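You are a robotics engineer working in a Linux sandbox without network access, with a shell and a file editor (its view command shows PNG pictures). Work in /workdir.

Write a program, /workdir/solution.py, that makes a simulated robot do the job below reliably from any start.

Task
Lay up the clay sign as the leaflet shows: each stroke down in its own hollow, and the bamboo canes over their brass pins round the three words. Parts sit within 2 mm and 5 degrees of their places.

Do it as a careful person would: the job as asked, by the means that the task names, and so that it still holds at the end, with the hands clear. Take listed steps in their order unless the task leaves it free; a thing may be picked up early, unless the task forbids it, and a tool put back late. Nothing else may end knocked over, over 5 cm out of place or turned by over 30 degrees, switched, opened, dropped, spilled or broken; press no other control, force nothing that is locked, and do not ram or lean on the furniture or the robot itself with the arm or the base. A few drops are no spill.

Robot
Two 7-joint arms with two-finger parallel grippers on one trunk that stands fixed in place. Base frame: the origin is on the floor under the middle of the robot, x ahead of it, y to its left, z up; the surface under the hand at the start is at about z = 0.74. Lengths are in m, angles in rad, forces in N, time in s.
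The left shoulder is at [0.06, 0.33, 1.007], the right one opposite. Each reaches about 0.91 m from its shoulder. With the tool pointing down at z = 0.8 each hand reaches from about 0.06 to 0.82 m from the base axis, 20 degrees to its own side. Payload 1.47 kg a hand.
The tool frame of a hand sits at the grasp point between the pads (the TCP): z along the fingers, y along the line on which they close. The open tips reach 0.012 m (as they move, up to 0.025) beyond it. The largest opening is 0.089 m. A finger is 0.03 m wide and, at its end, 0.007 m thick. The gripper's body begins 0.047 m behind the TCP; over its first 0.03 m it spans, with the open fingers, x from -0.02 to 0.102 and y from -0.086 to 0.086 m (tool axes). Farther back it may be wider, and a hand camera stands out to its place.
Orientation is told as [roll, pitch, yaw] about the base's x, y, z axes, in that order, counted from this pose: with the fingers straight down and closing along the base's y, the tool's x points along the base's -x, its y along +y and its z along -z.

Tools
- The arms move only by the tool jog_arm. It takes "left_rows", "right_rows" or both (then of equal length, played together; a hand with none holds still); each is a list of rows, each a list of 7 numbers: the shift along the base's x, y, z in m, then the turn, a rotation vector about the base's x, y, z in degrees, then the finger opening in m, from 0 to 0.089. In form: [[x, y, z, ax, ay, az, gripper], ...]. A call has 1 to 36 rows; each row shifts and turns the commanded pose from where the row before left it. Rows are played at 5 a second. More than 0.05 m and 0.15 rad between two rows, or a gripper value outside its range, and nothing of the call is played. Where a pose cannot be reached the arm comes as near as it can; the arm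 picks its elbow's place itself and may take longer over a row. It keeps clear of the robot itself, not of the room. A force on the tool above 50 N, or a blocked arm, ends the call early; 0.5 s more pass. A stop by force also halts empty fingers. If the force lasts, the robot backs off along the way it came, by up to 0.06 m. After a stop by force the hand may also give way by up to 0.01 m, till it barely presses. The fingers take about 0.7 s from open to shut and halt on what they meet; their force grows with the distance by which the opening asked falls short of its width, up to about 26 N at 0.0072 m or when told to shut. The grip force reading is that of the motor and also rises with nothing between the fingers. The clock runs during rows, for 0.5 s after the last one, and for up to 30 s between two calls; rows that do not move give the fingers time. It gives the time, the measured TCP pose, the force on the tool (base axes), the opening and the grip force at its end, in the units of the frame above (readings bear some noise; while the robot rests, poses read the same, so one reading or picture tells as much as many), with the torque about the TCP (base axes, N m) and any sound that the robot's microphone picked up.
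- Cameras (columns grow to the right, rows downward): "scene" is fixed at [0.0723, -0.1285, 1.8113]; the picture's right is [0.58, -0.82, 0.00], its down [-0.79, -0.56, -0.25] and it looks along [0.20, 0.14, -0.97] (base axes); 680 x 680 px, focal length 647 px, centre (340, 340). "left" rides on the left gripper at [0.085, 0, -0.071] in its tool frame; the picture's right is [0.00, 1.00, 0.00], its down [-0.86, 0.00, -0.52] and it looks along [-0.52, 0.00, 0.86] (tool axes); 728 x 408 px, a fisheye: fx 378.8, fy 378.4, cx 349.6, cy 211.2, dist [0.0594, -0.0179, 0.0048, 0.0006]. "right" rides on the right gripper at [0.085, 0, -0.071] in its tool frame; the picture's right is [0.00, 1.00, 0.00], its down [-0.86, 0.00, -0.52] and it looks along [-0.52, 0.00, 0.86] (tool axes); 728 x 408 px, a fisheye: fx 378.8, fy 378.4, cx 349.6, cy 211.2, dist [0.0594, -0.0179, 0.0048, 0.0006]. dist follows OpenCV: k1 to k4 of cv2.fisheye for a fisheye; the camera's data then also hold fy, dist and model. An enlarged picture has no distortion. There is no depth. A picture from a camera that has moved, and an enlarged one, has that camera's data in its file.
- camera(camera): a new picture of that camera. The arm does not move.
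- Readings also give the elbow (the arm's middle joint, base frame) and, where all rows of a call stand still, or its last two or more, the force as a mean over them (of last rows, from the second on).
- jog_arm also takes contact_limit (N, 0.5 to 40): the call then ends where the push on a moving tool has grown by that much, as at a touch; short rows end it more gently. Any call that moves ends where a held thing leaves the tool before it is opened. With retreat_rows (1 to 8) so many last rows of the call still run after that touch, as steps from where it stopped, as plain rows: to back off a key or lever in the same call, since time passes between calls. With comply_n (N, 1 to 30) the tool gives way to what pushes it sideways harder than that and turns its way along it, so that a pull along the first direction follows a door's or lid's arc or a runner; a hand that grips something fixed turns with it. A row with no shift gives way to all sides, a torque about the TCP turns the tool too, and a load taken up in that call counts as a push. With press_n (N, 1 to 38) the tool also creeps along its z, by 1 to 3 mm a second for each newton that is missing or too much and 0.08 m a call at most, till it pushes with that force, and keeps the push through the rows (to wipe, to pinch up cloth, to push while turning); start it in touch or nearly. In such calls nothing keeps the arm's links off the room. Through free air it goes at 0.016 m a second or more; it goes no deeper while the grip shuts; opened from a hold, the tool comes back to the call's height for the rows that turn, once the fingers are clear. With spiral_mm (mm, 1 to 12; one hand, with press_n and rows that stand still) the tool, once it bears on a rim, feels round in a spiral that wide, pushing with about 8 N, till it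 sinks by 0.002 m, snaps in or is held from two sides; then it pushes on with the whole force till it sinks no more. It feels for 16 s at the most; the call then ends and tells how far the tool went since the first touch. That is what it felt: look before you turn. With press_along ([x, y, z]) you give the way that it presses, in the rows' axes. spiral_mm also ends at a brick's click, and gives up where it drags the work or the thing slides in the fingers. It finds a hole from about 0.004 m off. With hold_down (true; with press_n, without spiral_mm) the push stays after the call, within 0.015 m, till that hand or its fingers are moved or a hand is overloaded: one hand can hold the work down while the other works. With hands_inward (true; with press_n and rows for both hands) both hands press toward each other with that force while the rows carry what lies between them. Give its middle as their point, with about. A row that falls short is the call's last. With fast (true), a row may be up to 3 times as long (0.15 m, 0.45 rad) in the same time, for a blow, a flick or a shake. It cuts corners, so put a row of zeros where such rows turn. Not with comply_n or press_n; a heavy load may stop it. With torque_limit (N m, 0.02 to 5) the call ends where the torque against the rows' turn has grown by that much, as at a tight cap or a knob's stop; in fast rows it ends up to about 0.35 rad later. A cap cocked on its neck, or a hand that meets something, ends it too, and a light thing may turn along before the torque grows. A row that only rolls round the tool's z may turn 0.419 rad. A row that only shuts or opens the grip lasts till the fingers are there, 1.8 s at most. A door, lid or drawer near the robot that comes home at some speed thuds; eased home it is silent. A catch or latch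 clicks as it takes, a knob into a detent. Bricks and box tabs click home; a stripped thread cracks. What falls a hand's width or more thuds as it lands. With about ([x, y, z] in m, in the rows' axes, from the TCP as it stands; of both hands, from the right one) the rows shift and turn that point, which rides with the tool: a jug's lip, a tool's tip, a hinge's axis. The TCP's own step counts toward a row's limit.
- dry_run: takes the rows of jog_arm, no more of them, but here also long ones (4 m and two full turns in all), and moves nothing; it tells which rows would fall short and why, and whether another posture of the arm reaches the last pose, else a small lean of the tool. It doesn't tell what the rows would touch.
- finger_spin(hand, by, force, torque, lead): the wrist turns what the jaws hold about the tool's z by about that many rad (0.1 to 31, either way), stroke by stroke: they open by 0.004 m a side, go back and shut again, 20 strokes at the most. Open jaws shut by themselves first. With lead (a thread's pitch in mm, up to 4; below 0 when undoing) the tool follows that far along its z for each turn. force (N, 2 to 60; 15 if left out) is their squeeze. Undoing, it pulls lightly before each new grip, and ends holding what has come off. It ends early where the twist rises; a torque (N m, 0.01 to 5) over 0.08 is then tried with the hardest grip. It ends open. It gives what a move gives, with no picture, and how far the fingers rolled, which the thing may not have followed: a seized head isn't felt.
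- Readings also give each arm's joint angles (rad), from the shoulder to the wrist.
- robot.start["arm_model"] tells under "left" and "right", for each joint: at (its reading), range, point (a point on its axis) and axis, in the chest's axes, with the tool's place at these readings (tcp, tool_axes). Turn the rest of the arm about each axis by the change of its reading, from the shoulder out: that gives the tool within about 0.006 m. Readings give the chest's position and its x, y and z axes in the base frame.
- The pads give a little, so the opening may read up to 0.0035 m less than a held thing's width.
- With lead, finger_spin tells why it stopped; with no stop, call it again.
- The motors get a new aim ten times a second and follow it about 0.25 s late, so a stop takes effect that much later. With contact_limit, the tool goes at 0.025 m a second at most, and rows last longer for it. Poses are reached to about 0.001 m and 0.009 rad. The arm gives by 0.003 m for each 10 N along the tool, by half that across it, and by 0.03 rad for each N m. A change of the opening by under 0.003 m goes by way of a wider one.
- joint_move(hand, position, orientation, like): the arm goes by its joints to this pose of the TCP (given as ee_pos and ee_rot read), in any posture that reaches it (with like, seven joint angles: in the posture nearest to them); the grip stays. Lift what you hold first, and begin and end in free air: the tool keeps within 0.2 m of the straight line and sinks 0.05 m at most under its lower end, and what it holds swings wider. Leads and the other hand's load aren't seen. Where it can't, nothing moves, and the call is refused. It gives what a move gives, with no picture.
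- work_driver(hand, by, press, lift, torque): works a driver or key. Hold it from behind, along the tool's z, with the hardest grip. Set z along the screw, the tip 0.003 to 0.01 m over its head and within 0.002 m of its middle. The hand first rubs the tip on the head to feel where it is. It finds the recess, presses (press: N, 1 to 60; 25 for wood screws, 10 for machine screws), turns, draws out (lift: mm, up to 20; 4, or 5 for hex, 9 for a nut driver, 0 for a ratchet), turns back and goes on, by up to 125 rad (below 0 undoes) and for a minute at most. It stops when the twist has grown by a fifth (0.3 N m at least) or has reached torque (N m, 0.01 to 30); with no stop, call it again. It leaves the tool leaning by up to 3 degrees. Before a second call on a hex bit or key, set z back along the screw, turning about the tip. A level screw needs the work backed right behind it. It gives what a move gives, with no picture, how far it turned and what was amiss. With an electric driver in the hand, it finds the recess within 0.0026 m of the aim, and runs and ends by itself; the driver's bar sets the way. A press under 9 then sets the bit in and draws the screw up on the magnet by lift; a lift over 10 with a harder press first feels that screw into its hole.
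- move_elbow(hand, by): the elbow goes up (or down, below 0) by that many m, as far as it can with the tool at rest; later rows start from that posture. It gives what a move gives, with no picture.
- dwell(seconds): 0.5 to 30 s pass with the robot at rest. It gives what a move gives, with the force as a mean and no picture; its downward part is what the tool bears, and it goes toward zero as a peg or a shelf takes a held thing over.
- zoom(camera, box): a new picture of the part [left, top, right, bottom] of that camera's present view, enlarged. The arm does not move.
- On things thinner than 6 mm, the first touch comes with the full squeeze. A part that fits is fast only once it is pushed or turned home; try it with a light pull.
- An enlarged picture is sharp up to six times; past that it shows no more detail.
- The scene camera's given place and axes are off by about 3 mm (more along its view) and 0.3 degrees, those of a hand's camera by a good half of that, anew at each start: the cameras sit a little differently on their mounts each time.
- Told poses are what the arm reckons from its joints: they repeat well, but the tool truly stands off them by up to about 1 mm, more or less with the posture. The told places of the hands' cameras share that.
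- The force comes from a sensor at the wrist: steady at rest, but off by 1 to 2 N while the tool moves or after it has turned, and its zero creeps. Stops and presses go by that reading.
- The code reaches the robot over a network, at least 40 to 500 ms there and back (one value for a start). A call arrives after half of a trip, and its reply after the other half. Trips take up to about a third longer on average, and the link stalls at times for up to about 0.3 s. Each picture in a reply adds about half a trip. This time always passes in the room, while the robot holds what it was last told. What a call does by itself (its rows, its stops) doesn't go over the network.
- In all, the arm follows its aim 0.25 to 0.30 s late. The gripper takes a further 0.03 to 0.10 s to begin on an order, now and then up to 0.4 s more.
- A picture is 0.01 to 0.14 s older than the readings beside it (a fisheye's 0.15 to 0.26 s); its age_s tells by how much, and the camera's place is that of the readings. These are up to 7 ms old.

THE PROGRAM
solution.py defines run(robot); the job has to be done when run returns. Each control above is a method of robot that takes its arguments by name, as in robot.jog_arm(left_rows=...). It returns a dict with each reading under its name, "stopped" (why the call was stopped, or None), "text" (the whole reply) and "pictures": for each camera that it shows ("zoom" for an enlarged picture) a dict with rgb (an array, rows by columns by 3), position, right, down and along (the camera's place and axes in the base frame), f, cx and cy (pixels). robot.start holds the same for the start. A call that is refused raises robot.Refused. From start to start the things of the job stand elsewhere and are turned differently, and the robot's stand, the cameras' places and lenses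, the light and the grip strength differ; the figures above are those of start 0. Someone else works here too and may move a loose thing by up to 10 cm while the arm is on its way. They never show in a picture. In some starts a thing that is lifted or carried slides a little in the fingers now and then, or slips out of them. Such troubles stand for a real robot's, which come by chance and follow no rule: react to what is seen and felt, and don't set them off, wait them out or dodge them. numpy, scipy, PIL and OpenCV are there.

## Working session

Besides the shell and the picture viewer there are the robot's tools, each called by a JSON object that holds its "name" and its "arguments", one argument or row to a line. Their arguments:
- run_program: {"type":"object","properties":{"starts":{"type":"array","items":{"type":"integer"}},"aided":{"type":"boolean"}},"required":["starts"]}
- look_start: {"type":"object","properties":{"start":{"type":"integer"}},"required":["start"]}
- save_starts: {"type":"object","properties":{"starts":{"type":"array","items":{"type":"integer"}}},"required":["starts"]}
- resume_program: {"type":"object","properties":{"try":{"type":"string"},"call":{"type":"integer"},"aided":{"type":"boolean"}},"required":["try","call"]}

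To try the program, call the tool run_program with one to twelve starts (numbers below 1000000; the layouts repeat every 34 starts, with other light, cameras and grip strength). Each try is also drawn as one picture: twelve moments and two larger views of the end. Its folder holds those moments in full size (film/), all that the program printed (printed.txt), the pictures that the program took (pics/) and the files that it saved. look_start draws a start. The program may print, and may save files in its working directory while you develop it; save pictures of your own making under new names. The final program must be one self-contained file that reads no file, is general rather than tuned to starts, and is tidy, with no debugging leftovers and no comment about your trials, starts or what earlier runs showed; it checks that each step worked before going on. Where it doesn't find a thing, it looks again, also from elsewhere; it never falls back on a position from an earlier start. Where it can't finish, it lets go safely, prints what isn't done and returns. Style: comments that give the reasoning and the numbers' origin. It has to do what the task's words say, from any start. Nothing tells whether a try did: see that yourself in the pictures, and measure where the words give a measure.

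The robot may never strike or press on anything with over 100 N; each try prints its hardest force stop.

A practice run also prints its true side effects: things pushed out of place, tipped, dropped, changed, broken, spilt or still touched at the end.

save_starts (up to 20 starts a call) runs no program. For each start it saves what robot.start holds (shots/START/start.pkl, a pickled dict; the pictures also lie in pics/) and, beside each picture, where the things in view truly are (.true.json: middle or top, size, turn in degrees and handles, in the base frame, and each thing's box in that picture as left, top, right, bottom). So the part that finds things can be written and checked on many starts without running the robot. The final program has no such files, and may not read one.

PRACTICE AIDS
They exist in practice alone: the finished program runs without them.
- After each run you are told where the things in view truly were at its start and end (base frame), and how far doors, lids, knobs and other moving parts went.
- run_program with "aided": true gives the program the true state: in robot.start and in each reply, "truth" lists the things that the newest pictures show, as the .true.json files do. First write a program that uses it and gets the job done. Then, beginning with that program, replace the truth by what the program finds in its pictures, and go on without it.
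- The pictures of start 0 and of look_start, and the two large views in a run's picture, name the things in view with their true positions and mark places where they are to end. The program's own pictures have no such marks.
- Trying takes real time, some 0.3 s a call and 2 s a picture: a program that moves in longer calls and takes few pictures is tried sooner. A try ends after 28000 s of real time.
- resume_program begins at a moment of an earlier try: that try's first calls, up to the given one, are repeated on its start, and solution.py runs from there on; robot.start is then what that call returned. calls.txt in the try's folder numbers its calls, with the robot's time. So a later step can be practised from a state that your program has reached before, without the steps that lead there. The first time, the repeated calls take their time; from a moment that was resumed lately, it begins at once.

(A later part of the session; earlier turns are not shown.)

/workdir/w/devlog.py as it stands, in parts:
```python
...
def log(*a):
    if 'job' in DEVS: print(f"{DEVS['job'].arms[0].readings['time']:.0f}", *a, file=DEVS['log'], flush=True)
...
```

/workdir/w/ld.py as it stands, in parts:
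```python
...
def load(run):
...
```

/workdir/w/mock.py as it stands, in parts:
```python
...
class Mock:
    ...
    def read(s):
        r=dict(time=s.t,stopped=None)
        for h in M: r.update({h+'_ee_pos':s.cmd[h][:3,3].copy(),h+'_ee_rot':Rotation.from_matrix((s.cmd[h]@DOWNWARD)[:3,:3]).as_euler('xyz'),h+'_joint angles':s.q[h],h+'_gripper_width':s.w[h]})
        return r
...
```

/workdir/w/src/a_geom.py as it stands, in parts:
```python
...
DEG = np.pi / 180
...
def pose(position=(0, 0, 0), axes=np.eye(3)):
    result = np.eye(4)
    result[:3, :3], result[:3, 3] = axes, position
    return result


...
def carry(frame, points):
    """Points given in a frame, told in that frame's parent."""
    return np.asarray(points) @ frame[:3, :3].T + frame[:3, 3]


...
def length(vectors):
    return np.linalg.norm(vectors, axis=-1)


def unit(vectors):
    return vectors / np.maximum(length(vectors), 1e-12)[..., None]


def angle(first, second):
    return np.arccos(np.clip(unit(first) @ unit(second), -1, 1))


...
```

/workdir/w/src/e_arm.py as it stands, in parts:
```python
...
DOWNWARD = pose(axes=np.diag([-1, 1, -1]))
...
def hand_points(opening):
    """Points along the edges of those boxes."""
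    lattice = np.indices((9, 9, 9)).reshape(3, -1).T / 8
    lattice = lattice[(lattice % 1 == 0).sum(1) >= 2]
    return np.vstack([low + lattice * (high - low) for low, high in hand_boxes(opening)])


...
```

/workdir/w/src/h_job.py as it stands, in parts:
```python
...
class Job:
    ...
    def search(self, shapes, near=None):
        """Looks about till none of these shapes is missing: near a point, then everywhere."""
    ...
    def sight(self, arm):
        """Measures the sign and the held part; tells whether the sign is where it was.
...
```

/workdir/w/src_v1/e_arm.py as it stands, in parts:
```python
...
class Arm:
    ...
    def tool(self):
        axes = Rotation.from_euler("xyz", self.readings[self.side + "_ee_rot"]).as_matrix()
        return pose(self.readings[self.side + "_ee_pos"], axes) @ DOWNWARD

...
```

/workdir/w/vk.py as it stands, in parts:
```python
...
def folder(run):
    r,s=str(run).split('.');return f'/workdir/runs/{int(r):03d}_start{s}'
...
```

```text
truly, at the start (base frame, m): three-square sign middle [0.675, 0.01, 0.756], turned -90.0 degrees; long straight green stroke middle [0.68, 0.413, 0.752], turned -1.0 degrees; angled green stroke middle [0.458, 0.277, 0.753], turned -90.0 degrees; short straight green stroke middle [0.63, 0.315, 0.753], turned -138.0 degrees; hooked blue stroke middle [0.547, -0.249, 0.753], turned -14.0 degrees; angled blue stroke middle [0.573, 0.375, 0.753], turned 2.0 degrees; short blue stroke middle [0.496, -0.379, 0.753], turned 12.0 degrees; curved blue stroke middle [0.49, 0.404, 0.753], turned 36.0 degrees; drop red stroke middle [0.417, -0.141, 0.747], turned -119.0 degrees; short red stroke middle [0.787, 0.343, 0.751], turned 151.0 degrees; long curved red stroke middle [0.611, -0.393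, 0.753], turned 106.0 degrees; curved red stroke middle [0.674, -0.261, 0.753], turned -69.0 degrees; short bamboo cane middle [0.547, 0.27, 0.753], turned -145.0 degrees; short bamboo cane middle [0.56, 0.01, 0.753], turned -90.0 degrees; short bamboo cane middle [0.56, -0.135, 0.753], turned -90.0 degrees; short bamboo cane middle [0.457, -0.305, 0.753], turned -90.0 degrees
truly, at the end (base frame, m): three-square sign middle [0.676, 0.01, 0.756], turned -90.0 degrees; long straight green stroke middle [0.686, 0.136, 0.76], turned -90.0 degrees; angled green stroke middle [0.664, 0.143, 0.76], turned -90.0 degrees; short straight green stroke middle [0.663, 0.101, 0.76], turned -90.0 degrees; hooked blue stroke middle [0.675, 0.015, 0.76], turned -90.0 degrees; angled blue stroke middle [0.674, 0.036, 0.76], turned -90.0 degrees; short blue stroke middle [0.697, -0.016, 0.76], turned -90.0 degrees; curved blue stroke middle [0.662, -0.019, 0.76], turned -90.0 degrees; drop red stroke middle [0.686, -0.087, 0.761], turned -90.0 degrees; short red stroke middle [0.695, -0.147, 0.761], turned -90.0 degrees; long curved red stroke middle [0.677, -0.098, 0.761], turned -90.0 degrees; curved red stroke middle [0.653, -0.142, 0.761], turned -89.0 degrees; short bamboo cane middle [0.676, 0.199, 0.76], turned -180.0 degrees; short bamboo cane middle [0.676, 0.073, 0.76], turned 0.0 degrees; short bamboo cane middle [0.676, -0.053, 0.76], turned 1.0 degrees; short bamboo cane middle [0.676, -0.179, 0.761], turned 0.0 degrees
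short blue stroke: it doesn't seem to lie right; looking again
short blue stroke: it doesn't go in; looking again
short red stroke: the fingers missed it; looking again
drop red stroke: it isn't where it was; looking again
drop red stroke: something is in the fingers' way; looking again
short cane: something is in the fingers' way; looking again
real 1172 cpu 75 pictures 150
The sign is laid up.

start 9: the program ran to its end; ended at 859 s after 448 calls; force stops 0; side effects: none; picture: runs/012_start9/film.png
truly, at the start (base frame, m): three-square sign middle [0.675, 0.11, 0.756], turned -90.0 degrees; long straight green stroke middle [0.657, 0.401, 0.753], turned 28.0 degrees; angled green stroke middle [0.562, 0.38, 0.753], turned 151.0 degrees; short straight green stroke middle [0.752, 0.407, 0.753], turned 2.0 degrees; hooked blue stroke middle [0.571, -0.125, 0.754], turned -84.0 degrees; angled blue stroke middle [0.459, 0.423, 0.753], turned -152.0 degrees; short blue stroke middle [0.606, -0.328, 0.747], turned 136.0 degrees; curved blue stroke middle [0.736, 0.522, 0.748], turned -164.0 degrees; drop red stroke middle [0.535, -0.261, 0.754], turned 177.0 degrees; short red stroke middle [0.456, 0.351, 0.753], turned -35.0 degrees; long curved red stroke middle [0.73, -0.169, 0.754], turned -125.0 degrees; curved red stroke middle [0.605, -0.226, 0.754], turned 18.0 degrees; short bamboo cane middle [0.56, 0.255, 0.753], turned -90.0 degrees; short bamboo cane middle [0.56, 0.11, 0.754], turned -90.0 degrees; short bamboo cane middle [0.413, -0.156, 0.746], turned -82.0 degrees; short bamboo cane middle [0.459, -0.288, 0.754], turned -64.0 degrees
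truly, at the end (base frame, m): three-square sign middle [0.678, 0.11, 0.756], turned -90.0 degrees; long straight green stroke middle [0.687, 0.236, 0.76], turned -90.0 degrees; angled green stroke middle [0.665, 0.243, 0.76], turned -90.0 degrees; short straight green stroke middle [0.666, 0.201, 0.76], turned -90.0 degrees; hooked blue stroke middle [0.677, 0.115, 0.76], turned -90.0 degrees; angled blue stroke middle [0.675, 0.136, 0.76], turned -90.0 degrees; short blue stroke middle [0.7, 0.084, 0.76], turned -90.0 degrees; curved blue stroke middle [0.663, 0.082, 0.76], turned -90.0 degrees; drop red stroke middle [0.688, 0.013, 0.76], turned -89.0 degrees; short red stroke middle [0.697, -0.047, 0.761], turned -89.0 degrees; long curved red stroke middle [0.679, 0.002, 0.76], turned -90.0 degrees; curved red stroke middle [0.655, -0.041, 0.761], turned -90.0 degrees; short bamboo cane middle [0.677, 0.298, 0.76], turned -180.0 degrees; short bamboo cane middle [0.678, 0.173, 0.76], turned 0.0 degrees; short bamboo cane middle [0.677, 0.047, 0.76], turned 0.0 degrees; short bamboo cane middle [0.678, -0.079, 0.761], turned 0.0 degrees
real 1144 cpu 59 pictures 121
The sign is laid up.

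start 11: the program ran to its end; ended at 819 s after 475 calls; force stops 0; side effects: none; picture: runs/012_start11/film.png
truly, at the start (base frame, m): three-square sign middle [0.525, 0.11, 0.756], turned -90.0 degrees; long straight green stroke middle [0.293, 0.388, 0.753], turned -175.0 degrees; angled green stroke middle [0.489, 0.379, 0.753], turned -55.0 degrees; short straight green stroke middle [0.409, 0.473, 0.753], turned 112.0 degrees; hooked blue stroke middle [0.434, -0.149, 0.753], turned -60.0 degrees; angled blue stroke middle [0.366, 0.404, 0.753], turned 1.0 degrees; short blue stroke middle [0.53, -0.247, 0.753], turned -65.0 degrees; curved blue stroke middle [0.636, 0.424, 0.751], turned 62.0 degrees; drop red stroke middle [0.271, -0.091, 0.747], turned -120.0 degrees; short red stroke middle [0.555, 0.497, 0.753], turned 76.0 degrees; long curved red stroke middle [0.58, -0.169, 0.753], turned -125.0 degrees; curved red stroke middle [0.448, -0.246, 0.753], turned -74.0 degrees; short bamboo cane middle [0.41, 0.255, 0.753], turned -90.0 degrees; short bamboo cane middle [0.41, 0.11, 0.753], turned -90.0 degrees; short bamboo cane middle [0.401, -0.282, 0.753], turned 87.0 degrees; short bamboo cane middle [0.33, -0.196, 0.753], turned 114.0 degrees
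truly, at the end (base frame, m): three-square sign middle [0.526, 0.11, 0.756], turned -90.0 degrees; long straight green stroke middle [0.536, 0.236, 0.76], turned 90.0 degrees; angled green stroke middle [0.514, 0.243, 0.76], turned -90.0 degrees; short straight green stroke middle [0.514, 0.201, 0.76], turned 90.0 degrees; hooked blue stroke middle [0.525, 0.114, 0.76], turned -90.0 degrees; angled blue stroke middle [0.524, 0.135, 0.76], turned -91.0 degrees; short blue stroke middle [0.548, 0.084, 0.76], turned -90.0 degrees; curved blue stroke middle [0.512, 0.082, 0.76], turned -91.0 degrees; drop red stroke middle [0.536, 0.013, 0.76], turned -90.0 degrees; short red stroke middle [0.546, -0.047, 0.76], turned -90.0 degrees; long curved red stroke middle [0.528, 0.002, 0.76], turned -90.0 degrees; curved red stroke middle [0.503, -0.042, 0.76], turned -90.0 degrees; short bamboo cane middle [0.527, 0.299, 0.76], turned 180.0 degrees; short bamboo cane middle [0.526, 0.173, 0.76], turned 0.0 degrees; short bamboo cane middle [0.526, -0.079, 0.76], turned 180.0 degrees; short bamboo cane middle [0.526, 0.047, 0.76], turned 180.0 degrees
drop red stroke: something is in the fingers' way; looking again
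drop red stroke: something is in the fingers' way; looking again
drop red stroke: something is in the fingers' way; looking again
drop red stroke: something is in the fingers' way; looking again
drop red stroke: something is in the fingers' way; looking again
drop red stroke: something is in the fingers' way; looking again
drop red stroke: something is in the fingers' way; looking again
drop red stroke: something is in the fingers' way; looking again
drop red stroke: something is in the fingers' way; looking again
real 1259 cpu 103 pictures 145
The sign is laid up.

start 16: the program crashed; ended at 897 s after 561 calls; force stops 0; side effects: none; picture: runs/012_start16/film.png
truly, at the start (base frame, m): three-square sign middle [0.525, 0.21, 0.756], turned -90.0 degrees; long straight green stroke middle [0.466, 0.542, 0.753], turned -107.0 degrees; angled green stroke middle [0.419, 0.476, 0.753], turned 41.0 degrees; short straight green stroke middle [0.278, 0.356, 0.751], turned 156.0 degrees; hooked blue stroke middle [0.315, -0.092, 0.753], turned -143.0 degrees; angled blue stroke middle [0.278, 0.467, 0.751], turned 4.0 degrees; short blue stroke middle [0.485, -0.169, 0.753], turned 144.0 degrees; curved blue stroke middle [0.614, 0.548, 0.753], turned 170.0 degrees; drop red stroke middle [0.46, -0.084, 0.753], turned -10.0 degrees; short red stroke middle [0.527, 0.54, 0.753], turned 93.0 degrees; long curved red stroke middle [0.58, -0.069, 0.753], turned -125.0 degrees; curved red stroke middle [0.49, -0.242, 0.747], turned -149.0 degrees; short bamboo cane middle [0.41, 0.355, 0.753], turned -90.0 degrees; short bamboo cane middle [0.29, 0.176, 0.753], turned -88.0 degrees; short bamboo cane middle [0.41, 0.065, 0.753], turned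 -90.0 degrees; short bamboo cane middle [0.338, -0.2, 0.752], turned 56.0 degrees
truly, at the end (base frame, m): three-square sign middle [0.525, 0.209, 0.756], turned -90.0 degrees; long straight green stroke middle [0.535, 0.335, 0.76], turned -90.0 degrees; angled green stroke middle [0.513, 0.341, 0.76], turned -90.0 degrees; short straight green stroke middle [0.268, 0.359, 0.745], turned -15.0 degrees; hooked blue stroke middle [0.524, 0.214, 0.76], turned -90.0 degrees; angled blue stroke middle [0.523, 0.234, 0.76], turned -91.0 degrees; short blue stroke middle [0.547, 0.183, 0.76], turned -90.0 degrees; curved blue stroke middle [0.511, 0.18, 0.76], turned -90.0 degrees; drop red stroke middle [0.535, 0.112, 0.761], turned -90.0 degrees; short red stroke middle [0.544, 0.053, 0.761], turned -90.0 degrees; long curved red stroke middle [0.526, 0.101, 0.761], turned -90.0 degrees; curved red stroke middle [0.502, 0.058, 0.761], turned -90.0 degrees; short bamboo cane middle [0.525, 0.398, 0.76], turned 0.0 degrees; short bamboo cane middle [0.525, 0.146, 0.76], turned 180.0 degrees; short bamboo cane middle [0.525, 0.272, 0.76], turned 0.0 degrees; short bamboo cane middle [0.524, 0.02, 0.761], turned 0.0 degrees
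short green stroke: something is in the fingers' way; looking again
short green stroke: something is in the fingers' way; looking again
short green stroke: something is in the fingers' way; looking again
short green stroke: something is in the fingers' way; looking again
solution.py:1856: UserWarning: Gimbal lock detected. Setting third angle to zero since it is not possible to uniquely determine all angles.
  arm = self.pick(part, goal, failures)
short green stroke: something is in the fingers' way; looking again
short green stroke: something is in the fingers' way; looking again
short green stroke: something is in the fingers' way; looking again
short green stroke: no steady view of it; looking again
short green stroke: something is in the fingers' way; looking again
short green stroke: no steady view of it; looking again
short cane: it isn't where it was; looking again
short green stroke: something is in the fingers' way; looking again
short green stroke: something is in the fingers' way; looking again
short green stroke: something is in the fingers' way; looking again
real 1301 cpu 96 pictures 198
Traceback (most recent call last):
  File "solution.py", line 1887, in bring
    self.attempt(goal, failures)
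    ~~~~~~~~~~~~^^^^^^^^^^^^^^^^
  File "solution.py", line 1856, in attempt
    arm = self.pick(part, goal, failures)
  File "solution.py", line 1681, in pick
    self.close_on(arm, part, grip)
    ~~~~~~~~~~~~~^^^^^^^^^^^^^^^^^
  File "solution.py", line 1641, in close_on
    raise Hitch("something is in the fingers' way")
<run_path>.Hitch: something is in the fingers' way

During handling of the above exception, another exception occurred:

Traceback (most recent call last):
  File "solution.py", line 1944, in run
    job.work()
    ~~~~~~~~^^
  File "solution.py", line 1920, in work
    self.bring(goal)
    ~~~~~~~~~~^^^^^^
  File "solution.py", line 1889, in bring
    print(f"{goal.shape.name}: {hitch}; looking again")
    ~~~~~^^^^^^^^^^^^^^^^^^^^^^^^^^^^^^^^^^^^^^^^^^^^^^
  File "solution.py", line 1981, in pr
    if DEVS['hitches'] == 14: raise RuntimeError('too many hitches')
                              ^^^^^^^^^^^^^^^^^^^^^^^^^^^^^^^^^^^^^^
RuntimeError: too many hitches

start 33: the program ran to its end; ended at 757 s after 373 calls; force stops 0; side effects: none; picture: runs/012_start33/film.png
truly, at the start (base frame, m): three-square sign middle [0.475, 0.11, 0.756], turned -90.0 degrees; long straight green stroke middle [0.482, 0.361, 0.753], turned -95.0 degrees; angled green stroke middle [0.359, 0.372, 0.753], turned -82.0 degrees; short straight green stroke middle [0.704, 0.458, 0.747], turned -21.0 degrees; hooked blue stroke middle [0.361, -0.213, 0.753], turned -69.0 degrees; angled blue stroke middle [0.49, 0.445, 0.753], turned 25.0 degrees; short blue stroke middle [0.351, -0.132, 0.753], turned 140.0 degrees; curved blue stroke middle [0.586, 0.382, 0.751], turned 84.0 degrees; drop red stroke middle [0.356, -0.268, 0.753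], turned -18.0 degrees; short red stroke middle [0.236, 0.315, 0.753], turned -131.0 degrees; long curved red stroke middle [0.468, -0.288, 0.753], turned 112.0 degrees; curved red stroke middle [0.237, -0.216, 0.753], turned 36.0 degrees; short bamboo cane middle [0.36, 0.255, 0.753], turned -90.0 degrees; short bamboo cane middle [0.36, 0.11, 0.753], turned -90.0 degrees; short bamboo cane middle [0.36, -0.035, 0.753], turned -90.0 degrees; short bamboo cane middle [0.264, -0.303, 0.752], turned -35.0 degrees
truly, at the end (base frame, m): three-square sign middle [0.476, 0.11, 0.756], turned -90.0 degrees; long straight green stroke middle [0.486, 0.235, 0.76], turned -90.0 degrees; angled green stroke middle [0.464, 0.243, 0.76], turned -90.0 degrees; short straight green stroke middle [0.463, 0.2, 0.76], turned -90.0 degrees; hooked blue stroke middle [0.475, 0.115, 0.76], turned -90.0 degrees; angled blue stroke middle [0.474, 0.135, 0.76], turned -91.0 degrees; short blue stroke middle [0.498, 0.084, 0.76], turned -90.0 degrees; curved blue stroke middle [0.462, 0.081, 0.76], turned -91.0 degrees; drop red stroke middle [0.486, 0.012, 0.76], turned -90.0 degrees; short red stroke middle [0.496, -0.047, 0.76], turned -89.0 degrees; long curved red stroke middle [0.478, 0.002, 0.76], turned -90.0 degrees; curved red stroke middle [0.453, -0.042, 0.76], turned -91.0 degrees; short bamboo cane middle [0.475, 0.299, 0.76], turned 0.0 degrees; short bamboo cane middle [0.476, 0.172, 0.76], turned 0.0 degrees; short bamboo cane middle [0.476, 0.046, 0.76], turned 0.0 degrees; short bamboo cane middle [0.476, -0.079, 0.76], turned 180.0 degrees
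real 922 cpu 46 pictures 110
The sign is laid up.

start 29: the program crashed; ended at 649 s after 357 calls; force stops 3, the hardest at 50 N; side effects: none; picture: runs/012_start29/film.png
truly, at the start (base frame, m): three-square sign middle [0.575, 0.11, 0.756], turned -90.0 degrees; long straight green stroke middle [0.557, 0.485, 0.753], turned -81.0 degrees; angled green stroke middle [0.538, 0.369, 0.753], turned 46.0 degrees; short straight green stroke middle [0.624, 0.417, 0.753], turned 95.0 degrees; hooked blue stroke middle [0.425, -0.297, 0.752], turned -73.0 degrees; angled blue stroke middle [0.393, 0.476, 0.753], turned -97.0 degrees; short blue stroke middle [0.402, -0.193, 0.753], turned 47.0 degrees; curved blue stroke middle [0.741, 0.39, 0.747], turned 66.0 degrees; drop red stroke middle [0.491, -0.216, 0.753], turned 95.0 degrees; short red stroke middle [0.389, 0.411, 0.753], turned -6.0 degrees; long curved red stroke middle [0.63, -0.169, 0.753], turned -125.0 degrees; curved red stroke middle [0.608, -0.308, 0.749], turned 39.0 degrees; short bamboo cane middle [0.321, 0.24, 0.746], turned 93.0 degrees; short bamboo cane middle [0.473, 0.269, 0.753], turned -96.0 degrees; short bamboo cane middle [0.46, -0.035, 0.753], turned -90.0 degrees; short bamboo cane middle [0.381, -0.146, 0.753], turned 176.0 degrees
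truly, at the end (base frame, m): three-square sign middle [0.568, 0.105, 0.756], turned -91.0 degrees; long straight green stroke middle [0.58, 0.231, 0.76], turned -91.0 degrees; angled green stroke middle [0.559, 0.239, 0.76], turned -92.0 degrees; short straight green stroke middle [0.558, 0.197, 0.76], turned 89.0 degrees; hooked blue stroke middle [0.567, 0.11, 0.76], turned -91.0 degrees; angled blue stroke middle [0.566, 0.131, 0.76], turned -92.0 degrees; short blue stroke middle [0.589, 0.079, 0.76], turned -91.0 degrees; curved blue stroke middle [0.553, 0.077, 0.76], turned -91.0 degrees; drop red stroke middle [0.475, -0.217, 0.753], turned 94.0 degrees; short red stroke middle [0.388, 0.41, 0.753], turned -7.0 degrees; long curved red stroke middle [0.567, -0.003, 0.76], turned -91.0 degrees; curved red stroke middle [0.611, -0.31, 0.748], turned 25.0 degrees; short bamboo cane middle [0.32, 0.24, 0.746], turned 92.0 degrees; short bamboo cane middle [0.469, 0.266, 0.753], turned -97.0 degrees; short bamboo cane middle [0.449, -0.036, 0.753], turned -92.0 degrees; short bamboo cane middle [0.368, -0.145, 0.753], turned 175.0 degrees
hooked blue stroke: something is in the fingers' way; looking again
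hooked blue stroke: something is in the fingers' way; looking again
hooked blue stroke: something is in the fingers' way; looking again
hooked blue stroke: something is in the fingers' way; looking again
hooked blue stroke: something is in the fingers' way; looking again
curved red stroke: something is in the fingers' way; looking again
curved red stroke: something is in the fingers' way; looking again
curved red stroke: something is in the fingers' way; looking again
curved red stroke: something is in the fingers' way; looking again
curved red stroke: something is in the fingers' way; looking again
curved red stroke: something is in the fingers' way; looking again
curved red stroke: something is in the fingers' way; looking again
curved red stroke: something is in the fingers' way; looking again
curved red stroke: something is in the fingers' way; looking again
real 1085 cpu 92 pictures 124
Traceback (most recent call last):
  File "solution.py", line 1887, in bring
    self.attempt(goal, failures)
    ~~~~~~~~~~~~^^^^^^^^^^^^^^^^
  File "solution.py", line 1856, in attempt
    arm = self.pick(part, goal, failures)
  File "solution.py", line 1681, in pick
    self.close_on(arm, part, grip)
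    ~~~~~~~~~~~~~^^^^^^^^^^^^^^^^^
  File "solution.py", line 1641, in close_on
    raise Hitch("something is in the fingers' way")
<run_path>.Hitch: something is in the fingers' way

During handling of the above exception, another exception occurred:

Traceback (most recent call last):
  File "solution.py", line 1944, in run
    job.work()
    ~~~~~~~~^^
  File "solution.py", line 1920, in work
    self.bring(goal)
    ~~~~~~~~~~^^^^^^
  File "solution.py", line 1889, in bring
    print(f"{goal.shape.name}: {hitch}; looking again")
    ~~~~~^^^^^^^^^^^^^^^^^^^^^^^^^^^^^^^^^^^^^^^^^^^^^^
  File "solution.py", line 1981, in pr
    if DEVS['hitches'] == 14: raise RuntimeError('too many hitches')
                              ^^^^^^^^^^^^^^^^^^^^^^^^^^^^^^^^^^^^^^
RuntimeError: too many hitches

start 23: the program ran to its end; ended at 761 s after 407 calls; force stops 0; side effects: none; picture: runs/012_start23/film.png
truly, at the start (base frame, m): three-square sign middle [0.575, 0.11, 0.756], turned -90.0 degrees; long straight green stroke middle [0.494, 0.475, 0.753], turned 20.0 degrees; angled green stroke middle [0.569, 0.366, 0.753], turned -60.0 degrees; short straight green stroke middle [0.652, 0.394, 0.753], turned -31.0 degrees; hooked blue stroke middle [0.486, -0.285, 0.753], turned 112.0 degrees; angled blue stroke middle [0.454, 0.397, 0.753], turned 43.0 degrees; short blue stroke middle [0.489, -0.221, 0.753], turned 149.0 degrees; curved blue stroke middle [0.81, 0.423, 0.747], turned -66.0 degrees; drop red stroke middle [0.604, -0.238, 0.753], turned 108.0 degrees; short red stroke middle [0.391, 0.41, 0.753], turned 104.0 degrees; long curved red stroke middle [0.63, -0.169, 0.753], turned -125.0 degrees; curved red stroke middle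 [0.572, -0.31, 0.747], turned 96.0 degrees; short bamboo cane middle [0.46, 0.255, 0.753], turned -90.0 degrees; short bamboo cane middle [0.46, 0.11, 0.753], turned -90.0 degrees; short bamboo cane middle [0.46, -0.035, 0.753], turned -90.0 degrees; short bamboo cane middle [0.336, -0.176, 0.753], turned 88.0 degrees
truly, at the end (base frame, m): three-square sign middle [0.577, 0.11, 0.756], turned -90.0 degrees; long straight green stroke middle [0.586, 0.236, 0.76], turned -90.0 degrees; angled green stroke middle [0.564, 0.243, 0.76], turned -90.0 degrees; short straight green stroke middle [0.564, 0.201, 0.76], turned -90.0 degrees; hooked blue stroke middle [0.575, 0.115, 0.761], turned -90.0 degrees; angled blue stroke middle [0.574, 0.136, 0.76], turned -90.0 degrees; short blue stroke middle [0.599, 0.084, 0.761], turned -90.0 degrees; curved blue stroke middle [0.563, 0.081, 0.761], turned -89.0 degrees; drop red stroke middle [0.586, 0.013, 0.761], turned -90.0 degrees; short red stroke middle [0.596, -0.046, 0.761], turned -90.0 degrees; long curved red stroke middle [0.578, 0.002, 0.761], turned -90.0 degrees; curved red stroke middle [0.553, -0.042, 0.761], turned -90.0 degrees; short bamboo cane middle [0.577, 0.299, 0.76], turned 0.0 degrees; short bamboo cane middle [0.576, 0.173, 0.76], turned 0.0 degrees; short bamboo cane middle [0.577, 0.046, 0.761], turned 0.0 degrees; short bamboo cane middle [0.577, -0.079, 0.761], turned 180.0 degrees
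curved blue stroke: it slipped out of the fingers; looking again
curved blue stroke: stopped in row 1 (left hand): the held thing left the tool; the commanded pose is now the measured one; lookin
short red stroke: it isn't where it was; looking again
real 1142 cpu 57 pictures 117
The sign is laid up.

start 1: the program crashed; ended at 951 s after 561 calls; force stops 0; side effects: none; picture: runs/012_start1/film.png
truly, at the start (base frame, m): three-square sign middle [0.544, 0.135, 0.756], turned -89.0 degrees; long straight green stroke middle [0.565, 0.491, 0.753], turned 88.0 degrees; angled green stroke middle [0.752, 0.442, 0.747], turned 38.0 degrees; short straight green stroke middle [0.484, 0.394, 0.753], turned 143.0 degrees; hooked blue stroke middle [0.433, -0.165, 0.754], turned -100.0 degrees; angled blue stroke middle [0.639, 0.377, 0.751], turned 103.0 degrees; short blue stroke middle [0.428, -0.303, 0.745], turned 172.0 degrees; curved blue stroke middle [0.561, 0.408, 0.753], turned 49.0 degrees; drop red stroke middle [0.421, -0.054, 0.754], turned 118.0 degrees; short red stroke middle [0.341, 0.416, 0.753], turned 118.0 degrees; long curved red stroke middle [0.581, -0.169, 0.754], turned -125.0 degrees; curved red stroke middle [0.329, -0.178, 0.754], turned -77.0 degrees; short bamboo cane middle [0.446, 0.506, 0.753], turned -99.0 degrees; short bamboo cane middle [0.41, 0.11, 0.754], turned -90.0 degrees; short bamboo cane middle [0.54, -0.321, 0.747], turned -180.0 degrees; short bamboo cane middle [0.362, -0.118, 0.754], turned 1.0 degrees
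truly, at the end (base frame, m): three-square sign middle [0.54, 0.132, 0.756], turned -89.0 degrees; long straight green stroke middle [0.549, 0.258, 0.76], turned 91.0 degrees; angled green stroke middle [0.527, 0.265, 0.76], turned -90.0 degrees; short straight green stroke middle [0.527, 0.223, 0.76], turned 90.0 degrees; hooked blue stroke middle [0.539, 0.137, 0.76], turned -89.0 degrees; angled blue stroke middle [0.539, 0.157, 0.76], turned -90.0 degrees; short blue stroke middle [0.428, -0.303, 0.745], turned 172.0 degrees; curved blue stroke middle [0.527, 0.103, 0.761], turned -91.0 degrees; drop red stroke middle [0.551, 0.035, 0.761], turned -88.0 degrees; short red stroke middle [0.561, -0.025, 0.761], turned -89.0 degrees; long curved red stroke middle [0.543, 0.024, 0.761], turned -89.0 degrees; curved red stroke middle [0.519, -0.02, 0.761], turned -90.0 degrees; short bamboo cane middle [0.539, 0.321, 0.76], turned -179.0 degrees; short bamboo cane middle [0.54, 0.194, 0.76], turned 1.0 degrees; short bamboo cane middle [0.542, -0.057, 0.761], turned -179.0 degrees; short bamboo cane middle [0.541, 0.069, 0.761], turned 0.0 degrees
short blue stroke: something is in the fingers' way; looking again
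short blue stroke: something is in the fingers' way; looking again
short blue stroke: something is in the fingers' way; looking again
short blue stroke: something is in the fingers' way; looking again
short blue stroke: something is in the fingers' way; looking again
short blue stroke: something is in the fingers' way; looking again
short blue stroke: something is in the fingers' way; looking again
short blue stroke: something is in the fingers' way; looking again
short blue stroke: something is in the fingers' way; looking again
short blue stroke: something is in the fingers' way; looking again
long cane: no steady view of it; looking again
long cane: the right arm fell short; looking again
long cane: neither hand can reach it; looking again
long cane: something is in the fingers' way; looking again
real 1250 cpu 107 pictures 186
Traceback (most recent call last):
  File "solution.py", line 1887, in bring
    self.attempt(goal, failures)
    ~~~~~~~~~~~~^^^^^^^^^^^^^^^^
  File "solution.py", line 1856, in attempt
    arm = self.pick(part, goal, failures)
  File "solution.py", line 1681, in pick
    self.close_on(arm, part, grip)
    ~~~~~~~~~~~~~^^^^^^^^^^^^^^^^^
  File "solution.py", line 1641, in close_on
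    raise Hitch("something is in the fingers' way")
<run_path>.Hitch: something is in the fingers' way

During handling of the above exception, another exception occurred:

Traceback (most recent call last):
  File "solution.py", line 1944, in run
    job.work()
    ~~~~~~~~^^
  File "solution.py", line 1920, in work
    self.bring(goal)
    ~~~~~~~~~~^^^^^^
  File "solution.py", line 1889, in bring
    print(f"{goal.shape.name}: {hitch}; looking again")
    ~~~~~^^^^^^^^^^^^^^^^^^^^^^^^^^^^^^^^^^^^^^^^^^^^^^
  File "solution.py", line 1981, in pr
    if DEVS['hitches'] == 14: raise RuntimeError('too many hitches')
                              ^^^^^^^^^^^^^^^^^^^^^^^^^^^^^^^^^^^^^^
RuntimeError: too many hitches

start 21: the program crashed; ended at 962 s after 534 calls; force stops 2, the hardest at 50 N; side effects: none; picture: runs/012_start21/film.png
truly, at the start (base frame, m): three-square sign middle [0.475, 0.16, 0.756], turned -90.0 degrees; long straight green stroke middle [0.473, 0.458, 0.753], turned -163.0 degrees; angled green stroke middle [0.455, 0.574, 0.751], turned 88.0 degrees; short straight green stroke middle [0.617, 0.447, 0.747], turned -130.0 degrees; hooked blue stroke middle [0.412, -0.113, 0.754], turned 129.0 degrees; angled blue stroke middle [0.354, 0.41, 0.753], turned -159.0 degrees; short blue stroke middle [0.511, -0.202, 0.754], turned -102.0 degrees; curved blue stroke middle [0.631, 0.552, 0.747], turned 172.0 degrees; drop red stroke middle [0.364, -0.257, 0.744], turned -151.0 degrees; short red stroke middle [0.344, 0.516, 0.753], turned -102.0 degrees; long curved red stroke middle [0.444, -0.231, 0.754], turned -4.0 degrees; curved red stroke middle [0.357, -0.199, 0.754], turned -95.0 degrees; short bamboo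 cane middle [0.36, 0.305, 0.753], turned -90.0 degrees; short bamboo cane middle [0.36, 0.16, 0.753], turned -90.0 degrees; short bamboo cane middle [0.36, 0.015, 0.753], turned -90.0 degrees; short bamboo cane middle [0.256, -0.112, 0.753], turned 124.0 degrees
truly, at the end (base frame, m): three-square sign middle [0.464, 0.154, 0.756], turned -92.0 degrees; long straight green stroke middle [0.477, 0.279, 0.76], turned -92.0 degrees; angled green stroke middle [0.456, 0.287, 0.76], turned -92.0 degrees; short straight green stroke middle [0.455, 0.245, 0.76], turned 89.0 degrees; hooked blue stroke middle [0.464, 0.159, 0.76], turned -91.0 degrees; angled blue stroke middle [0.463, 0.18, 0.76], turned -92.0 degrees; short blue stroke middle [0.486, 0.128, 0.76], turned -92.0 degrees; curved blue stroke middle [0.449, 0.125, 0.76], turned -91.0 degrees; drop red stroke middle [0.364, -0.257, 0.744], turned -151.0 degrees; short red stroke middle [0.479, -0.003, 0.76], turned -92.0 degrees; long curved red stroke middle [0.463, 0.046, 0.76], turned -92.0 degrees; curved red stroke middle [0.438, 0.003, 0.76], turned -91.0 degrees; short bamboo cane middle [0.47, 0.343, 0.76], turned -2.0 degrees; short bamboo cane middle [0.467, 0.216, 0.76], turned -1.0 degrees; short bamboo cane middle [0.463, 0.09, 0.76], turned -2.0 degrees; short bamboo cane middle [0.459, -0.036, 0.76], turned 179.0 degrees
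drop red stroke: something is in the fingers' way; looking again
drop red stroke: something is in the fingers' way; looking again
drop red stroke: something is in the fingers' way; looking again
drop red stroke: something is in the fingers' way; looking again
drop red stroke: something is in the fingers' way; looking again
drop red stroke: something is in the fingers' way; looking again
drop red stroke: something is in the fingers' way; looking again
drop red stroke: something is in the fingers' way; looking again
drop red stroke: something is in the fingers' way; looking again
drop red stroke: something is in the fingers' way; looking again
drop red stroke: something is in the fingers' way; looking again
drop red stroke: something is in the fingers' way; looking again
drop red stroke: something is in the fingers' way; looking again
drop red stroke: something is in the fingers' way; looking again
real 1438 cpu 128 pictures 183
Traceback (most recent call last):
  File "solution.py", line 1887, in bring
    self.attempt(goal, failures)
    ~~~~~~~~~~~~^^^^^^^^^^^^^^^^
  File "solution.py", line 1856, in attempt
    arm = self.pick(part, goal, failures)
  File "solution.py", line 1681, in pick
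    self.close_on(arm, part, grip)
    ~~~~~~~~~~~~~^^^^^^^^^^^^^^^^^
  File "solution.py", line 1641, in close_on
    raise Hitch("something is in the fingers' way")
<run_path>.Hitch: something is in the fingers' way

During handling of the above exception, another exception occurred:

Traceback (most recent call last):
  File "solution.py", line 1944, in run
    job.work()
    ~~~~~~~~^^
  File "solution.py", line 1920, in work
    self.bring(goal)
    ~~~~~~~~~~^^^^^^
  File "solution.py", line 1889, in bring
    print(f"{goal.shape.name}: {hitch}; looking again")
    ~~~~~^^^^^^^^^^^^^^^^^^^^^^^^^^^^^^^^^^^^^^^^^^^^^^
  File "solution.py", line 1981, in pr
    if DEVS['hitches'] == 14: raise RuntimeError('too many hitches')
                              ^^^^^^^^^^^^^^^^^^^^^^^^^^^^^^^^^^^^^^
RuntimeError: too many hitches
```

```bash
cd /workdir/w; cat > t26.py <<'E'
from vk import *
import re
def tool_of(r,h): return pose(r[h+'_ee_pos'],Rotation.from_euler('xyz',r[h+'_ee_rot']).as_matrix())@DOWNWARD
for run in sys.argv[2:]:
    T=pickle.load(open(folder(run)+'/track.pkl','rb'));L=open(folder(run)+'/log.txt').read().splitlines()
    times=[(int(l.split()[0]),l.split('!!!')[1].split(':')[0]) for l in L if "fingers' way" in l];seen={}
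    for t,n in times:
        seen[n]=seen.get(n,0)+1
        if seen[n]>int(sys.argv[1]): continue
        k,kw,r=[x for x in T if x[0]=='jog_arm' and 'contact_limit' in x[1] and x[2]['time']<t+.51][-1]
        h='left' if 'left_rows' in kw else 'right';tool=tool_of(r,h);w=r[h+'_gripper_width']
        low=carry(tool,hand_points(round(w,3)))[:,2].min()
        print(run,t,n[:10],h[0],f'low {low*1000:.1f} w{w*1000:.0f} lean {angle(tool[:3,2],-Z)/DEG:.0f} F',(np.array(r[h+'_ft_force'])@tool[:3,:3]).round(),r['stopped'][8:18],len(kw[h+'_rows']))
E
python t26.py 3 12.24 12.22 12.14 12.11 12.16 12.29 12.1 12.21; grep -h STOPPED /workdir/runs/012*/log.txt | cut -c1-120
```

```text
12.24 583  short can l low 746.6 w22 lean 0 F [ 0.  0. -2.] in row 7 ( 8
12.24 606  short can l low 746.5 w22 lean 0 F [ 0. -0. -1.] in row 8 ( 8
12.24 630  short can l low 746.7 w22 lean 0 F [-0. -0. -1.] in row 8 ( 8
12.22 269  short blu r low 746.7 w22 lean 0 F [ 0.  0. -1.] in row 7 ( 7
12.22 292  short blu r low 747.2 w22 lean 0 F [ 0. -0. -1.] in row 7 ( 7
12.22 317  short blu r low 746.8 w22 lean 0 F [-1.  0. -2.] in row 7 ( 7
12.14 599  drop red  l low 746.8 w22 lean 0 F [ 0. -0. -1.] in row 8 ( 8
12.14 820  short can r low 760.4 w20 lean 0 F [-0. -0. -2.] in row 5 ( 7
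12.11 346  drop red  l low 746.2 w22 lean 0 F [ 0.  1. -1.] in row 7 ( 7
12.11 375  drop red  l low 746.0 w22 lean 0 F [ 0. -0. -2.] in row 7 ( 7
12.11 402  drop red  l low 746.0 w22 lean 0 F [ 0.  1. -1.] in row 7 ( 7
12.16 127  short gre l low 746.5 w22 lean 0 F [-0.  0. -0.] in row 7 ( 7
12.16 155  short gre l low 746.3 w22 lean 0 F [ 0.  0. -1.] in row 7 ( 7
12.16 180  short gre l low 746.3 w22 lean 0 F [ 1.  0. -2.] in row 7 ( 7
12.29 184  hooked bl r low 746.7 w22 lean 0 F [-1. -0. -1.] in row 7 ( 7
12.29 203  hooked bl r low 746.5 w22 lean 0 F [-1. -0. -1.] in row 8 ( 8
12.29 222  hooked bl r low 746.6 w22 lean 0 F [-0. -0. -1.] in row 7 ( 7
12.29 485  curved re r low 746.5 w22 lean 0 F [ 1. -0. -1.] in row 7 ( 7
12.29 504  curved re r low 746.7 w22 lean 0 F [ 0. -0. -1.] in row 7 ( 7
12.29 523  curved re r low 746.6 w22 lean 0 F [ 0.  0. -0.] in row 8 ( 8
12.1 276  short blu r low 746.4 w22 lean 0 F [ 0. -0.  0.] in row 8 ( 8
12.1 316  short blu r low 746.7 w22 lean 0 F [-2.  0. -5.] in row 7 ( 7
12.1 335  short blu r low 746.5 w22 lean 0 F [-0.  0. -0.] in row 7 ( 8
12.1 946  long cane l low 746.2 w20 lean 24 F [ 0. -1. -1.] in row 5 ( 7
12.21 377  drop red  r low 746.9 w22 lean 0 F [-0.  0. -1.] in row 8 ( 8
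12.21 406  drop red  r low 746.9 w22 lean 0 F [-0. -0. -2.] in row 8 ( 8
12.21 444  drop red  r low 747.1 w22 lean 0 F [-1. -0. -2.] in row 8 ( 8
406 STOPPED right stopped in row 8 (right hand): the force on the tool passed its limit at 50 N (the readings are from a
604 STOPPED right stopped in row 7 (right hand): the force on the tool passed its limit at 50 N (the readings are from a
268 STOPPED left stopped in row 1 (left hand): the held thing left the tool; the commanded pose is now the measured one
504 STOPPED right stopped in row 7 (right hand): the force on the tool passed its limit at 50 N (the readings are from a
523 STOPPED right stopped in row 8 (right hand): the force on the tool passed its limit at 50 N (the readings are from a
602 STOPPED right stopped in row 8 (right hand): the force on the tool passed its limit at 50 N (the readings are from a
```

```bash
cd /workdir/w; cat > lg.py <<'E'
import sys,re
# lg.py run name [maxlines]: log sections of one part
r,s=sys.argv[1].split('.');on=False;n=0
for l in open(f'/workdir/runs/{int(r):03d}_start{s}/log.txt'):
    if '=====' in l: on=sys.argv[2] in l
    if on and not re.search('lacks|straightened|posture|elbow|doubt',l) and int(l.split()[0])>=int((sys.argv[4:] or [0])[0]):
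        print(l.rstrip().replace(' stroke','').replace('; looking again','')[:135]);n+=1
        if n>=int((sys.argv[3:] or [99])[0]): break
E
python lg.py 12.14 'short blue' 34; python lg.py 12.14 'short red' 8; python lg.py 12.23 'curved blue' 16; python lg.py 12.1 'long cane' 14
```

```text
247 ===== short blue try 0
260 inspect 0.86 free 3.9/1.0 flat 4.2 by 7  [498.5 -378.6 754 0 0 12.3] err [-0.7 -0.7 0] tilt 0 #57
260 plan right w12.3 c1.04 spin113 [5.4 4.2 23.2 0 0 -130.6]
267 closed 12.8 of 12.3 [0.6 -0.1 -0.1 0.5 -0.1 0.3]
274 sight s0.95/255 p1.00/36 5.7 1.2 SLID moved [1 -0.1 1.4 0 2 -1.6] true [3.8 0.2 -0.3] tilt 5 #58
278 tap 0.0 short 2.0 [0.2 -1.2 -2 0 0.2 -0.2]
284 in place? short blue p0.62/29 gap 4.7 #59
284 !!! short blue: it doesn't seem to lie right
284 ===== short blue try 1
291 inspect 0.93 free 2.7/13.1 flat 12.9 by 4  [699 -16.9 763.8 8.8 -9.7 -90.5] err [-1 0.4 0.7] tilt 12 #61
291 plan right w12.3 c1.09 spin272 [6.4 6 23.2 0 0 -145.4]
296 inspect 0.90 free 4.2/12.6 flat 16.5 by 1  [699 -16.5 763.1 9 -8.9 -90.7] err [-1.1 0.8 0] tilt 12 #64
296 plan right w12.3 c1.09 spin257 [6.7 5.7 23.2 0 0 -130.6]
302 inspect 0.92 free 2.2/13.2 flat 17.8 by 0  [699 -16.5 763.2 9.1 -9.6 -90.7] err [-1.1 0.7 0.1] tilt 12 #67
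302 plan right w12.3 c1.09 spin272 [6.4 6 23.2 0 0 -145.4]
308 inspect 0.89 free 3.9/12.5 flat 18.8 by 0  [699.1 -16.5 763 8.8 -9 -90.6] err [-1 0.8 -0.1] tilt 12 #70
308 plan right w12.3 c1.09 spin272 [6.4 6 23.2 0 0 -145.4]
316 closed 12.8 of 12.3 [0.9 0.2 0.1 0.4 -0.1 -0.1]
317 set down at [564 124 752.1 0 0 -119.7]
327 ===== short blue try 1
332 inspect 0.88 free 3.7/0.9 flat 3.9 by 1  [563.6 125.5 753.3 0 0 -120.7] err [-0.3 0.8 0.3] tilt 0 #73
332 plan right w12.3 c1.09 spin308 [6.4 6 23.2 0 0 -145.4]
339 closed 12.8 of 12.3 [-0.8 -0.3 0.2 -0.3 0.2 0.2]
343 sight s0.84/229 p0.62/32 13.0 9.0 moved [0.2 -0.1 0 0 0 0] true [1.4 -1.7 -0.2] tilt 1 #74
348 tap 0.0 short 4.6 [-0.2 -1.5 -4.6 0.1 -0.2 0.2]
350 sight s0.89/227 p0.76/38 9.6 9.3 moved [-0.2 -0.4 0 0 0 -0.8] true [1.1 -1.9 -0.2] tilt 0 #75
355 tap 0.0 short 4.6 [0.6 -0.6 -4.6 0.2 0.5 -0.1]
357 sight s0.88/224 p0.70/40 11.0 9.4 moved [0.1 -0.1 0 0 0 -0.1] true [1 -2.3 0.1] tilt 1 #76
362 tap 0.0 short 4.3 [-0.1 -1.1 -4.3 0 0.2 0.1]
364 sight s0.88/220 p0.77/39 8.7 8.5 moved [0.1 -0.4 0 0 0 -0.9] true [0.8 -2.3 -0.2] tilt 0 #77
369 tap 1.5 short 4.5 [-0.4 -0.3 -4.5 0.1 0.1 -0.1]
370 sight s0.88/218 p0.70/40 10.7 10.4 moved [0 -0.1 0 0 0 -0.2] true [1.4 -2.3 -0.2] tilt 0 #78
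376 tap -1.5 short 4.1 [1 -0.4 -4.1 0.2 0.2 0.1]
378 !!! short blue: it doesn't go in
470 ===== short red try 0
480 inspect 0.97 free 1.4/11.6 flat 15.0 by 3  [787.9 342.8 751.6 6.3 -9.7 151.9] err [0.4 -0.7 0.5] tilt 12 #92
480 plan left w34.0 c6.34 spin247 [15.3 -8 24.9 -15 0 -40.3]
488 closed 0.0 of 34.0 [0.1 0.5 -0.1 -0.1 -0.1 0.1]
489 !!! short red: the fingers missed it
496 ===== short red try 1
503 inspect 0.98 free 1.3/0.4 flat 1.3 by 2  [814.7 349.5 747.6 0 0 145.9] err [-0.7 -0.1 0.6] tilt 0 #96
503 plan left w35.2 c2.84 spin74 [7.4 -4.4 22.8 10 0 139.7]
220 ===== curved blue try 0
232 inspect 0.92 free 2.9/0.3 flat 2.7 by 2  [808.9 422.4 747.7 0 0 -66.2] err [0.3 -0.1 0.7] tilt 0 #52
232 plan left w12.7 c1.96 spin114 [-4.3 -1.7 22.9 10 0 -37.1]
239 closed 13.5 of 12.7 [0.3 -0.4 0.3 0.3 0.1 -0.1]
240 set down at [552 -152 750.7 0 0 -65.9]
254 ===== curved blue try 0
258 inspect 0.85 free 5.0/0.6 flat 5.2 by 0  [551.8 -151.7 753.7 0 0 -66.1] err [0.1 -0.2 -0.3] tilt 0 #54
258 plan left w13.4 c1.07 spin58 [4.5 -3.1 23.2 0 0 -37.1]
266 closed 14.0 of 13.4 [-0.3 1.3 0.3 0.2 0.2 0]
267 !!! curved blue: it slipped out of the fingers
268 STOPPED left stopped in row 1 (left hand): the held thing left the tool; the commanded pose is now the measured one
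268 [551.9 -157.3 824.1 -179.8 -0.2 76.9] [319.8 430 987 180 0 111] [ 0.8  1.  -0.1  1.   0.1  1.2  2.1]
268 !!! curved blue: stopped in row 1 (left hand): the held thing left the tool; the commanded pose is now the measured one
279 forgets short blue [489.1 -223.2 747.2 0.4 -2.2 147.8]
279 found curved blue [543.8 -159.9 745.2 82.2 -43.1 -113.5] err [-0.6 4.9 -7.8] tilt 90 #56
279 ===== curved blue try 2
811 ===== long cane try 0
819 inspect 0.94 free 2.1/0.4 flat 2.3 by 4  [312.2 106.5 753.9 0 0 -90.8]  #156
819 plan right w12.0 c0.29 spin150 [17.2 0 21.2 0 0 0]
825 closed 12.5 of 12.0 [0.1 -0.7 0.8 -0.2 0.1 0.2]
829 sight s0.90/186 p0.83/151 5.2 3.6 moved [0.1 -0.2 0 0 0 0]  #157
836 tap 0.0 short 2.1 [0.1 -0.1 -2.1 0.1 -0.1 -0.3]
840 ===== long cane try 0
846 inspect 0.96 free 1.7/15.8 flat 5.5 by 2  [272.8 98.4 747.4 -15.8 -0.2 -90.8]  #160
846 plan right w12.0 c0.29 spin134 [-17.2 0 21.2 0 0 0]
852 inspect 0.82 free 5.5/31.0 flat 11.8 by 1  [272.7 98.7 747.8 -31 -0.2 -90.7]  #162
852 plan right w12.0 c0.29 spin123 [-17.2 0 21.2 0 0 0]
856 inspect 0.92 free 2.4/42.0 flat 15.2 by 1  [273.9 99.2 747.6 -42 -0.2 -90.7]  #164
856 plan right w12.0 c0.29 spin119 [-17.2 0 21.2 0 0 0]
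861 inspect 0.96 ROLLED 2.8 free 1.4/48.0 flat 16.9 by 0  [273.8 99.2 748 138 -0.5 -90.2]  #166
```

```bash
cd /workdir/w; cat > t27.py <<'E'
from vk import *
import re
def tool_of(r,h): return pose(r[h+'_ee_pos'],Rotation.from_euler('xyz',r[h+'_ee_rot']).as_matrix())@DOWNWARD
R=[]
for d in sorted(glob.glob(f'/workdir/runs/{sys.argv[1]}_start*')):
    T=pickle.load(open(d+'/track.pkl','rb'));L=open(d+'/log.txt').read().splitlines()
    taps=[(i,x) for i,x in enumerate(T) if x[1].get('contact_limit')==6];j=0;first=True
    for l in L:
        if '=====' in l: name=l.split('=====')[1].split('try')[0].replace('stroke','').strip();first=True
        if ' sight ' in l: sight=l
        m=re.match(r'(\d+) tap .*short (\S+) \[(.*)\]',l)
        if m:
            i,(k,kw,r)=taps[j];j+=1;h='left' if 'left_rows' in kw else 'right';tool=tool_of(r,h);e=np.array(m[3].split(),float)
            rad=(tool[:3,3]-(0.06,.33 if h=='left' else -.33,0))*(1,1,0);w=tool[:3,:3]@(e[:3]*(1,1,0))
            ok=float(m[2])<(5.7 if 'cane' in name else 1.3)
            R.append((length(rad),w@unit(rad),w@np.cross(Z,unit(rad)),ok,first,np.hypot(*e[:2])))
            if not ok and first: print(d[-7:],m[1],name,h[0],f'{length(rad):.2f}',m[2],e[[0,1,5]],sight[sight.index(' p'):].replace('moved',''))
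            first=False
R=np.array(R)
for a,b in((0,.45),(.45,.55),(.55,.62),(.62,.68),(.68,.8)):
    S=R[(R[:,0]>a)&(R[:,0]<=b)];print(a,b,len(S),'rad',S[:,1].mean().round(2),S[:,1].std().round(2),'tan',S[:,2].mean().round(2),S[:,2].std().round(2),'first ok',S[S[:,4]>0,3].mean().round(2))
E
python t27.py 012; python lg.py 12.29 'hooked blue' 4
```

```text
start11 261 long red r 0.58 4.0 [ 0.2 -0.6  0.3]  p0.92/38 3.1 2.1  [-0.7 0.4 0 0 0 -0.5] true [0.2 -0.2 -1.3] tilt 0 #65
start14 278 short blue r 0.71 2.0 [ 0.2 -1.2 -0.2]  p1.00/36 5.7 1.2 SLID  [1 -0.1 1.4 0 2 -1.6] true [3.8 0.2 -0.3] tilt 5 #58
start14 348 short blue r 0.71 4.6 [-0.2 -1.5  0.2]  p0.62/32 13.0 9.0  [0.2 -0.1 0 0 0 0] true [1.4 -1.7 -0.2] tilt 1 #74
start16 483 curved blue l 0.47 2.4 [ 0.1 -0.4  0. ]  p0.93/43 31.5 2.4 SLID  [5.8 -0.1 0 0 0.6 0.4] true [6.1 -0.8 0.8] tilt 5 #123
start16 534 long red l 0.55 2.3 [1.  0.  0.1]  p0.89/57 28.4 3.0 SLID  [4.8 -0.1 0.3 0 3.8 0.3] true [3.6 -0.2 2.6] tilt 5 #131
start22 557 curved red r 0.55 1.6 [-0.1  0.7  0. ]  p0.96/74 0.7 0.6  [0.1 0.1 0 0 0 -0.3] true [-0.7 0.6 1.3] tilt 0 #122
start23 172 angled blue l 0.55 3.9 [0.6 0.  0. ]  p0.92/134 3.7 3.5  [-0.3 0.2 0 0 0 -0.4] true [-0.4 0.5 1.1] tilt 0 #44
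start24 154 short green l 0.49 4.7 [0.6 0.1 0.1]  p0.86/101 4.8 3.8  [-0.9 0.4 0 0 0 -0.5] true [-0.5 -0.3 -0.2] tilt 14 #42
start33 189 angled blue l 0.46 4.0 [ 0.5 -0.1  0.2]  p0.94/135 3.1 3.0  [0.9 0.2 0 0 0 -0.7] true [1.1 0.7 0.7] tilt 0 #43
start33 274 curved blue l 0.47 4.4 [-0.4 -0.3  0. ]  p1.00/19 0.6 0.4  [-0.4 -0.1 0 0 0 -0.4] true [1.2 0.4 0.5] tilt 0 #54
start33 316 short blue l 0.51 2.5 [ 0.  -0.2  0.3]  p0.94/34 1.6 0.7  [2.2 -0.2 0 0 0 -0.4] true [3.1 1.3 -0.5] tilt 2 #59
_start9 575 drop red l 0.70 4.6 [-0.7  1.1 -0.1]  p1.00/34 0.1 0.0  [0.3 -0.1 0 0 0 0.2] true [0.3 0.3 0.7] tilt 0 #88
_start9 833 long cane l 0.59 13.6 [-0.8  0.9 -0.2]  p0.95/171 2.3 2.2  [0.1 -0.1 0 0 0 0.1]  #117
0 0.45 14 rad 0.2 0.39 tan -0.02 0.22 first ok 1.0
0.45 0.55 76 rad 0.26 0.34 tan 0.0 0.36 first ok 0.9
0.55 0.62 44 rad 0.34 0.37 tan 0.0 0.33 first ok 0.93
0.62 0.68 44 rad 0.3 0.32 tan -0.05 0.31 first ok 1.0
0.68 0.8 24 rad 0.39 0.49 tan 0.08 0.35 first ok 0.84
161 ===== hooked blue try 0
172 inspect 0.91 ROLLED 11.8 free 3.5/0.4 flat 2.7 by 15  [426.8 -314 746.1 -90 89.7 -168.7] err [-0.1 0.6 -0.3] tilt 90 #46
172 plan right w14.0 c1.00 spin172 [-20.8 38.9 0 90 0 -89.7]
178 inspect 0.88 free 3.0/0.2 flat 3.1 by 1  [426.3 -313.8 746.1 -90 89.7 -168.7] err [-0.7 0.8 -0.3] tilt 90 #48
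```

```bash
cd /workdir/w; python vk.py 2 700 12.1:160,164 full
```

```text
(no output)
```

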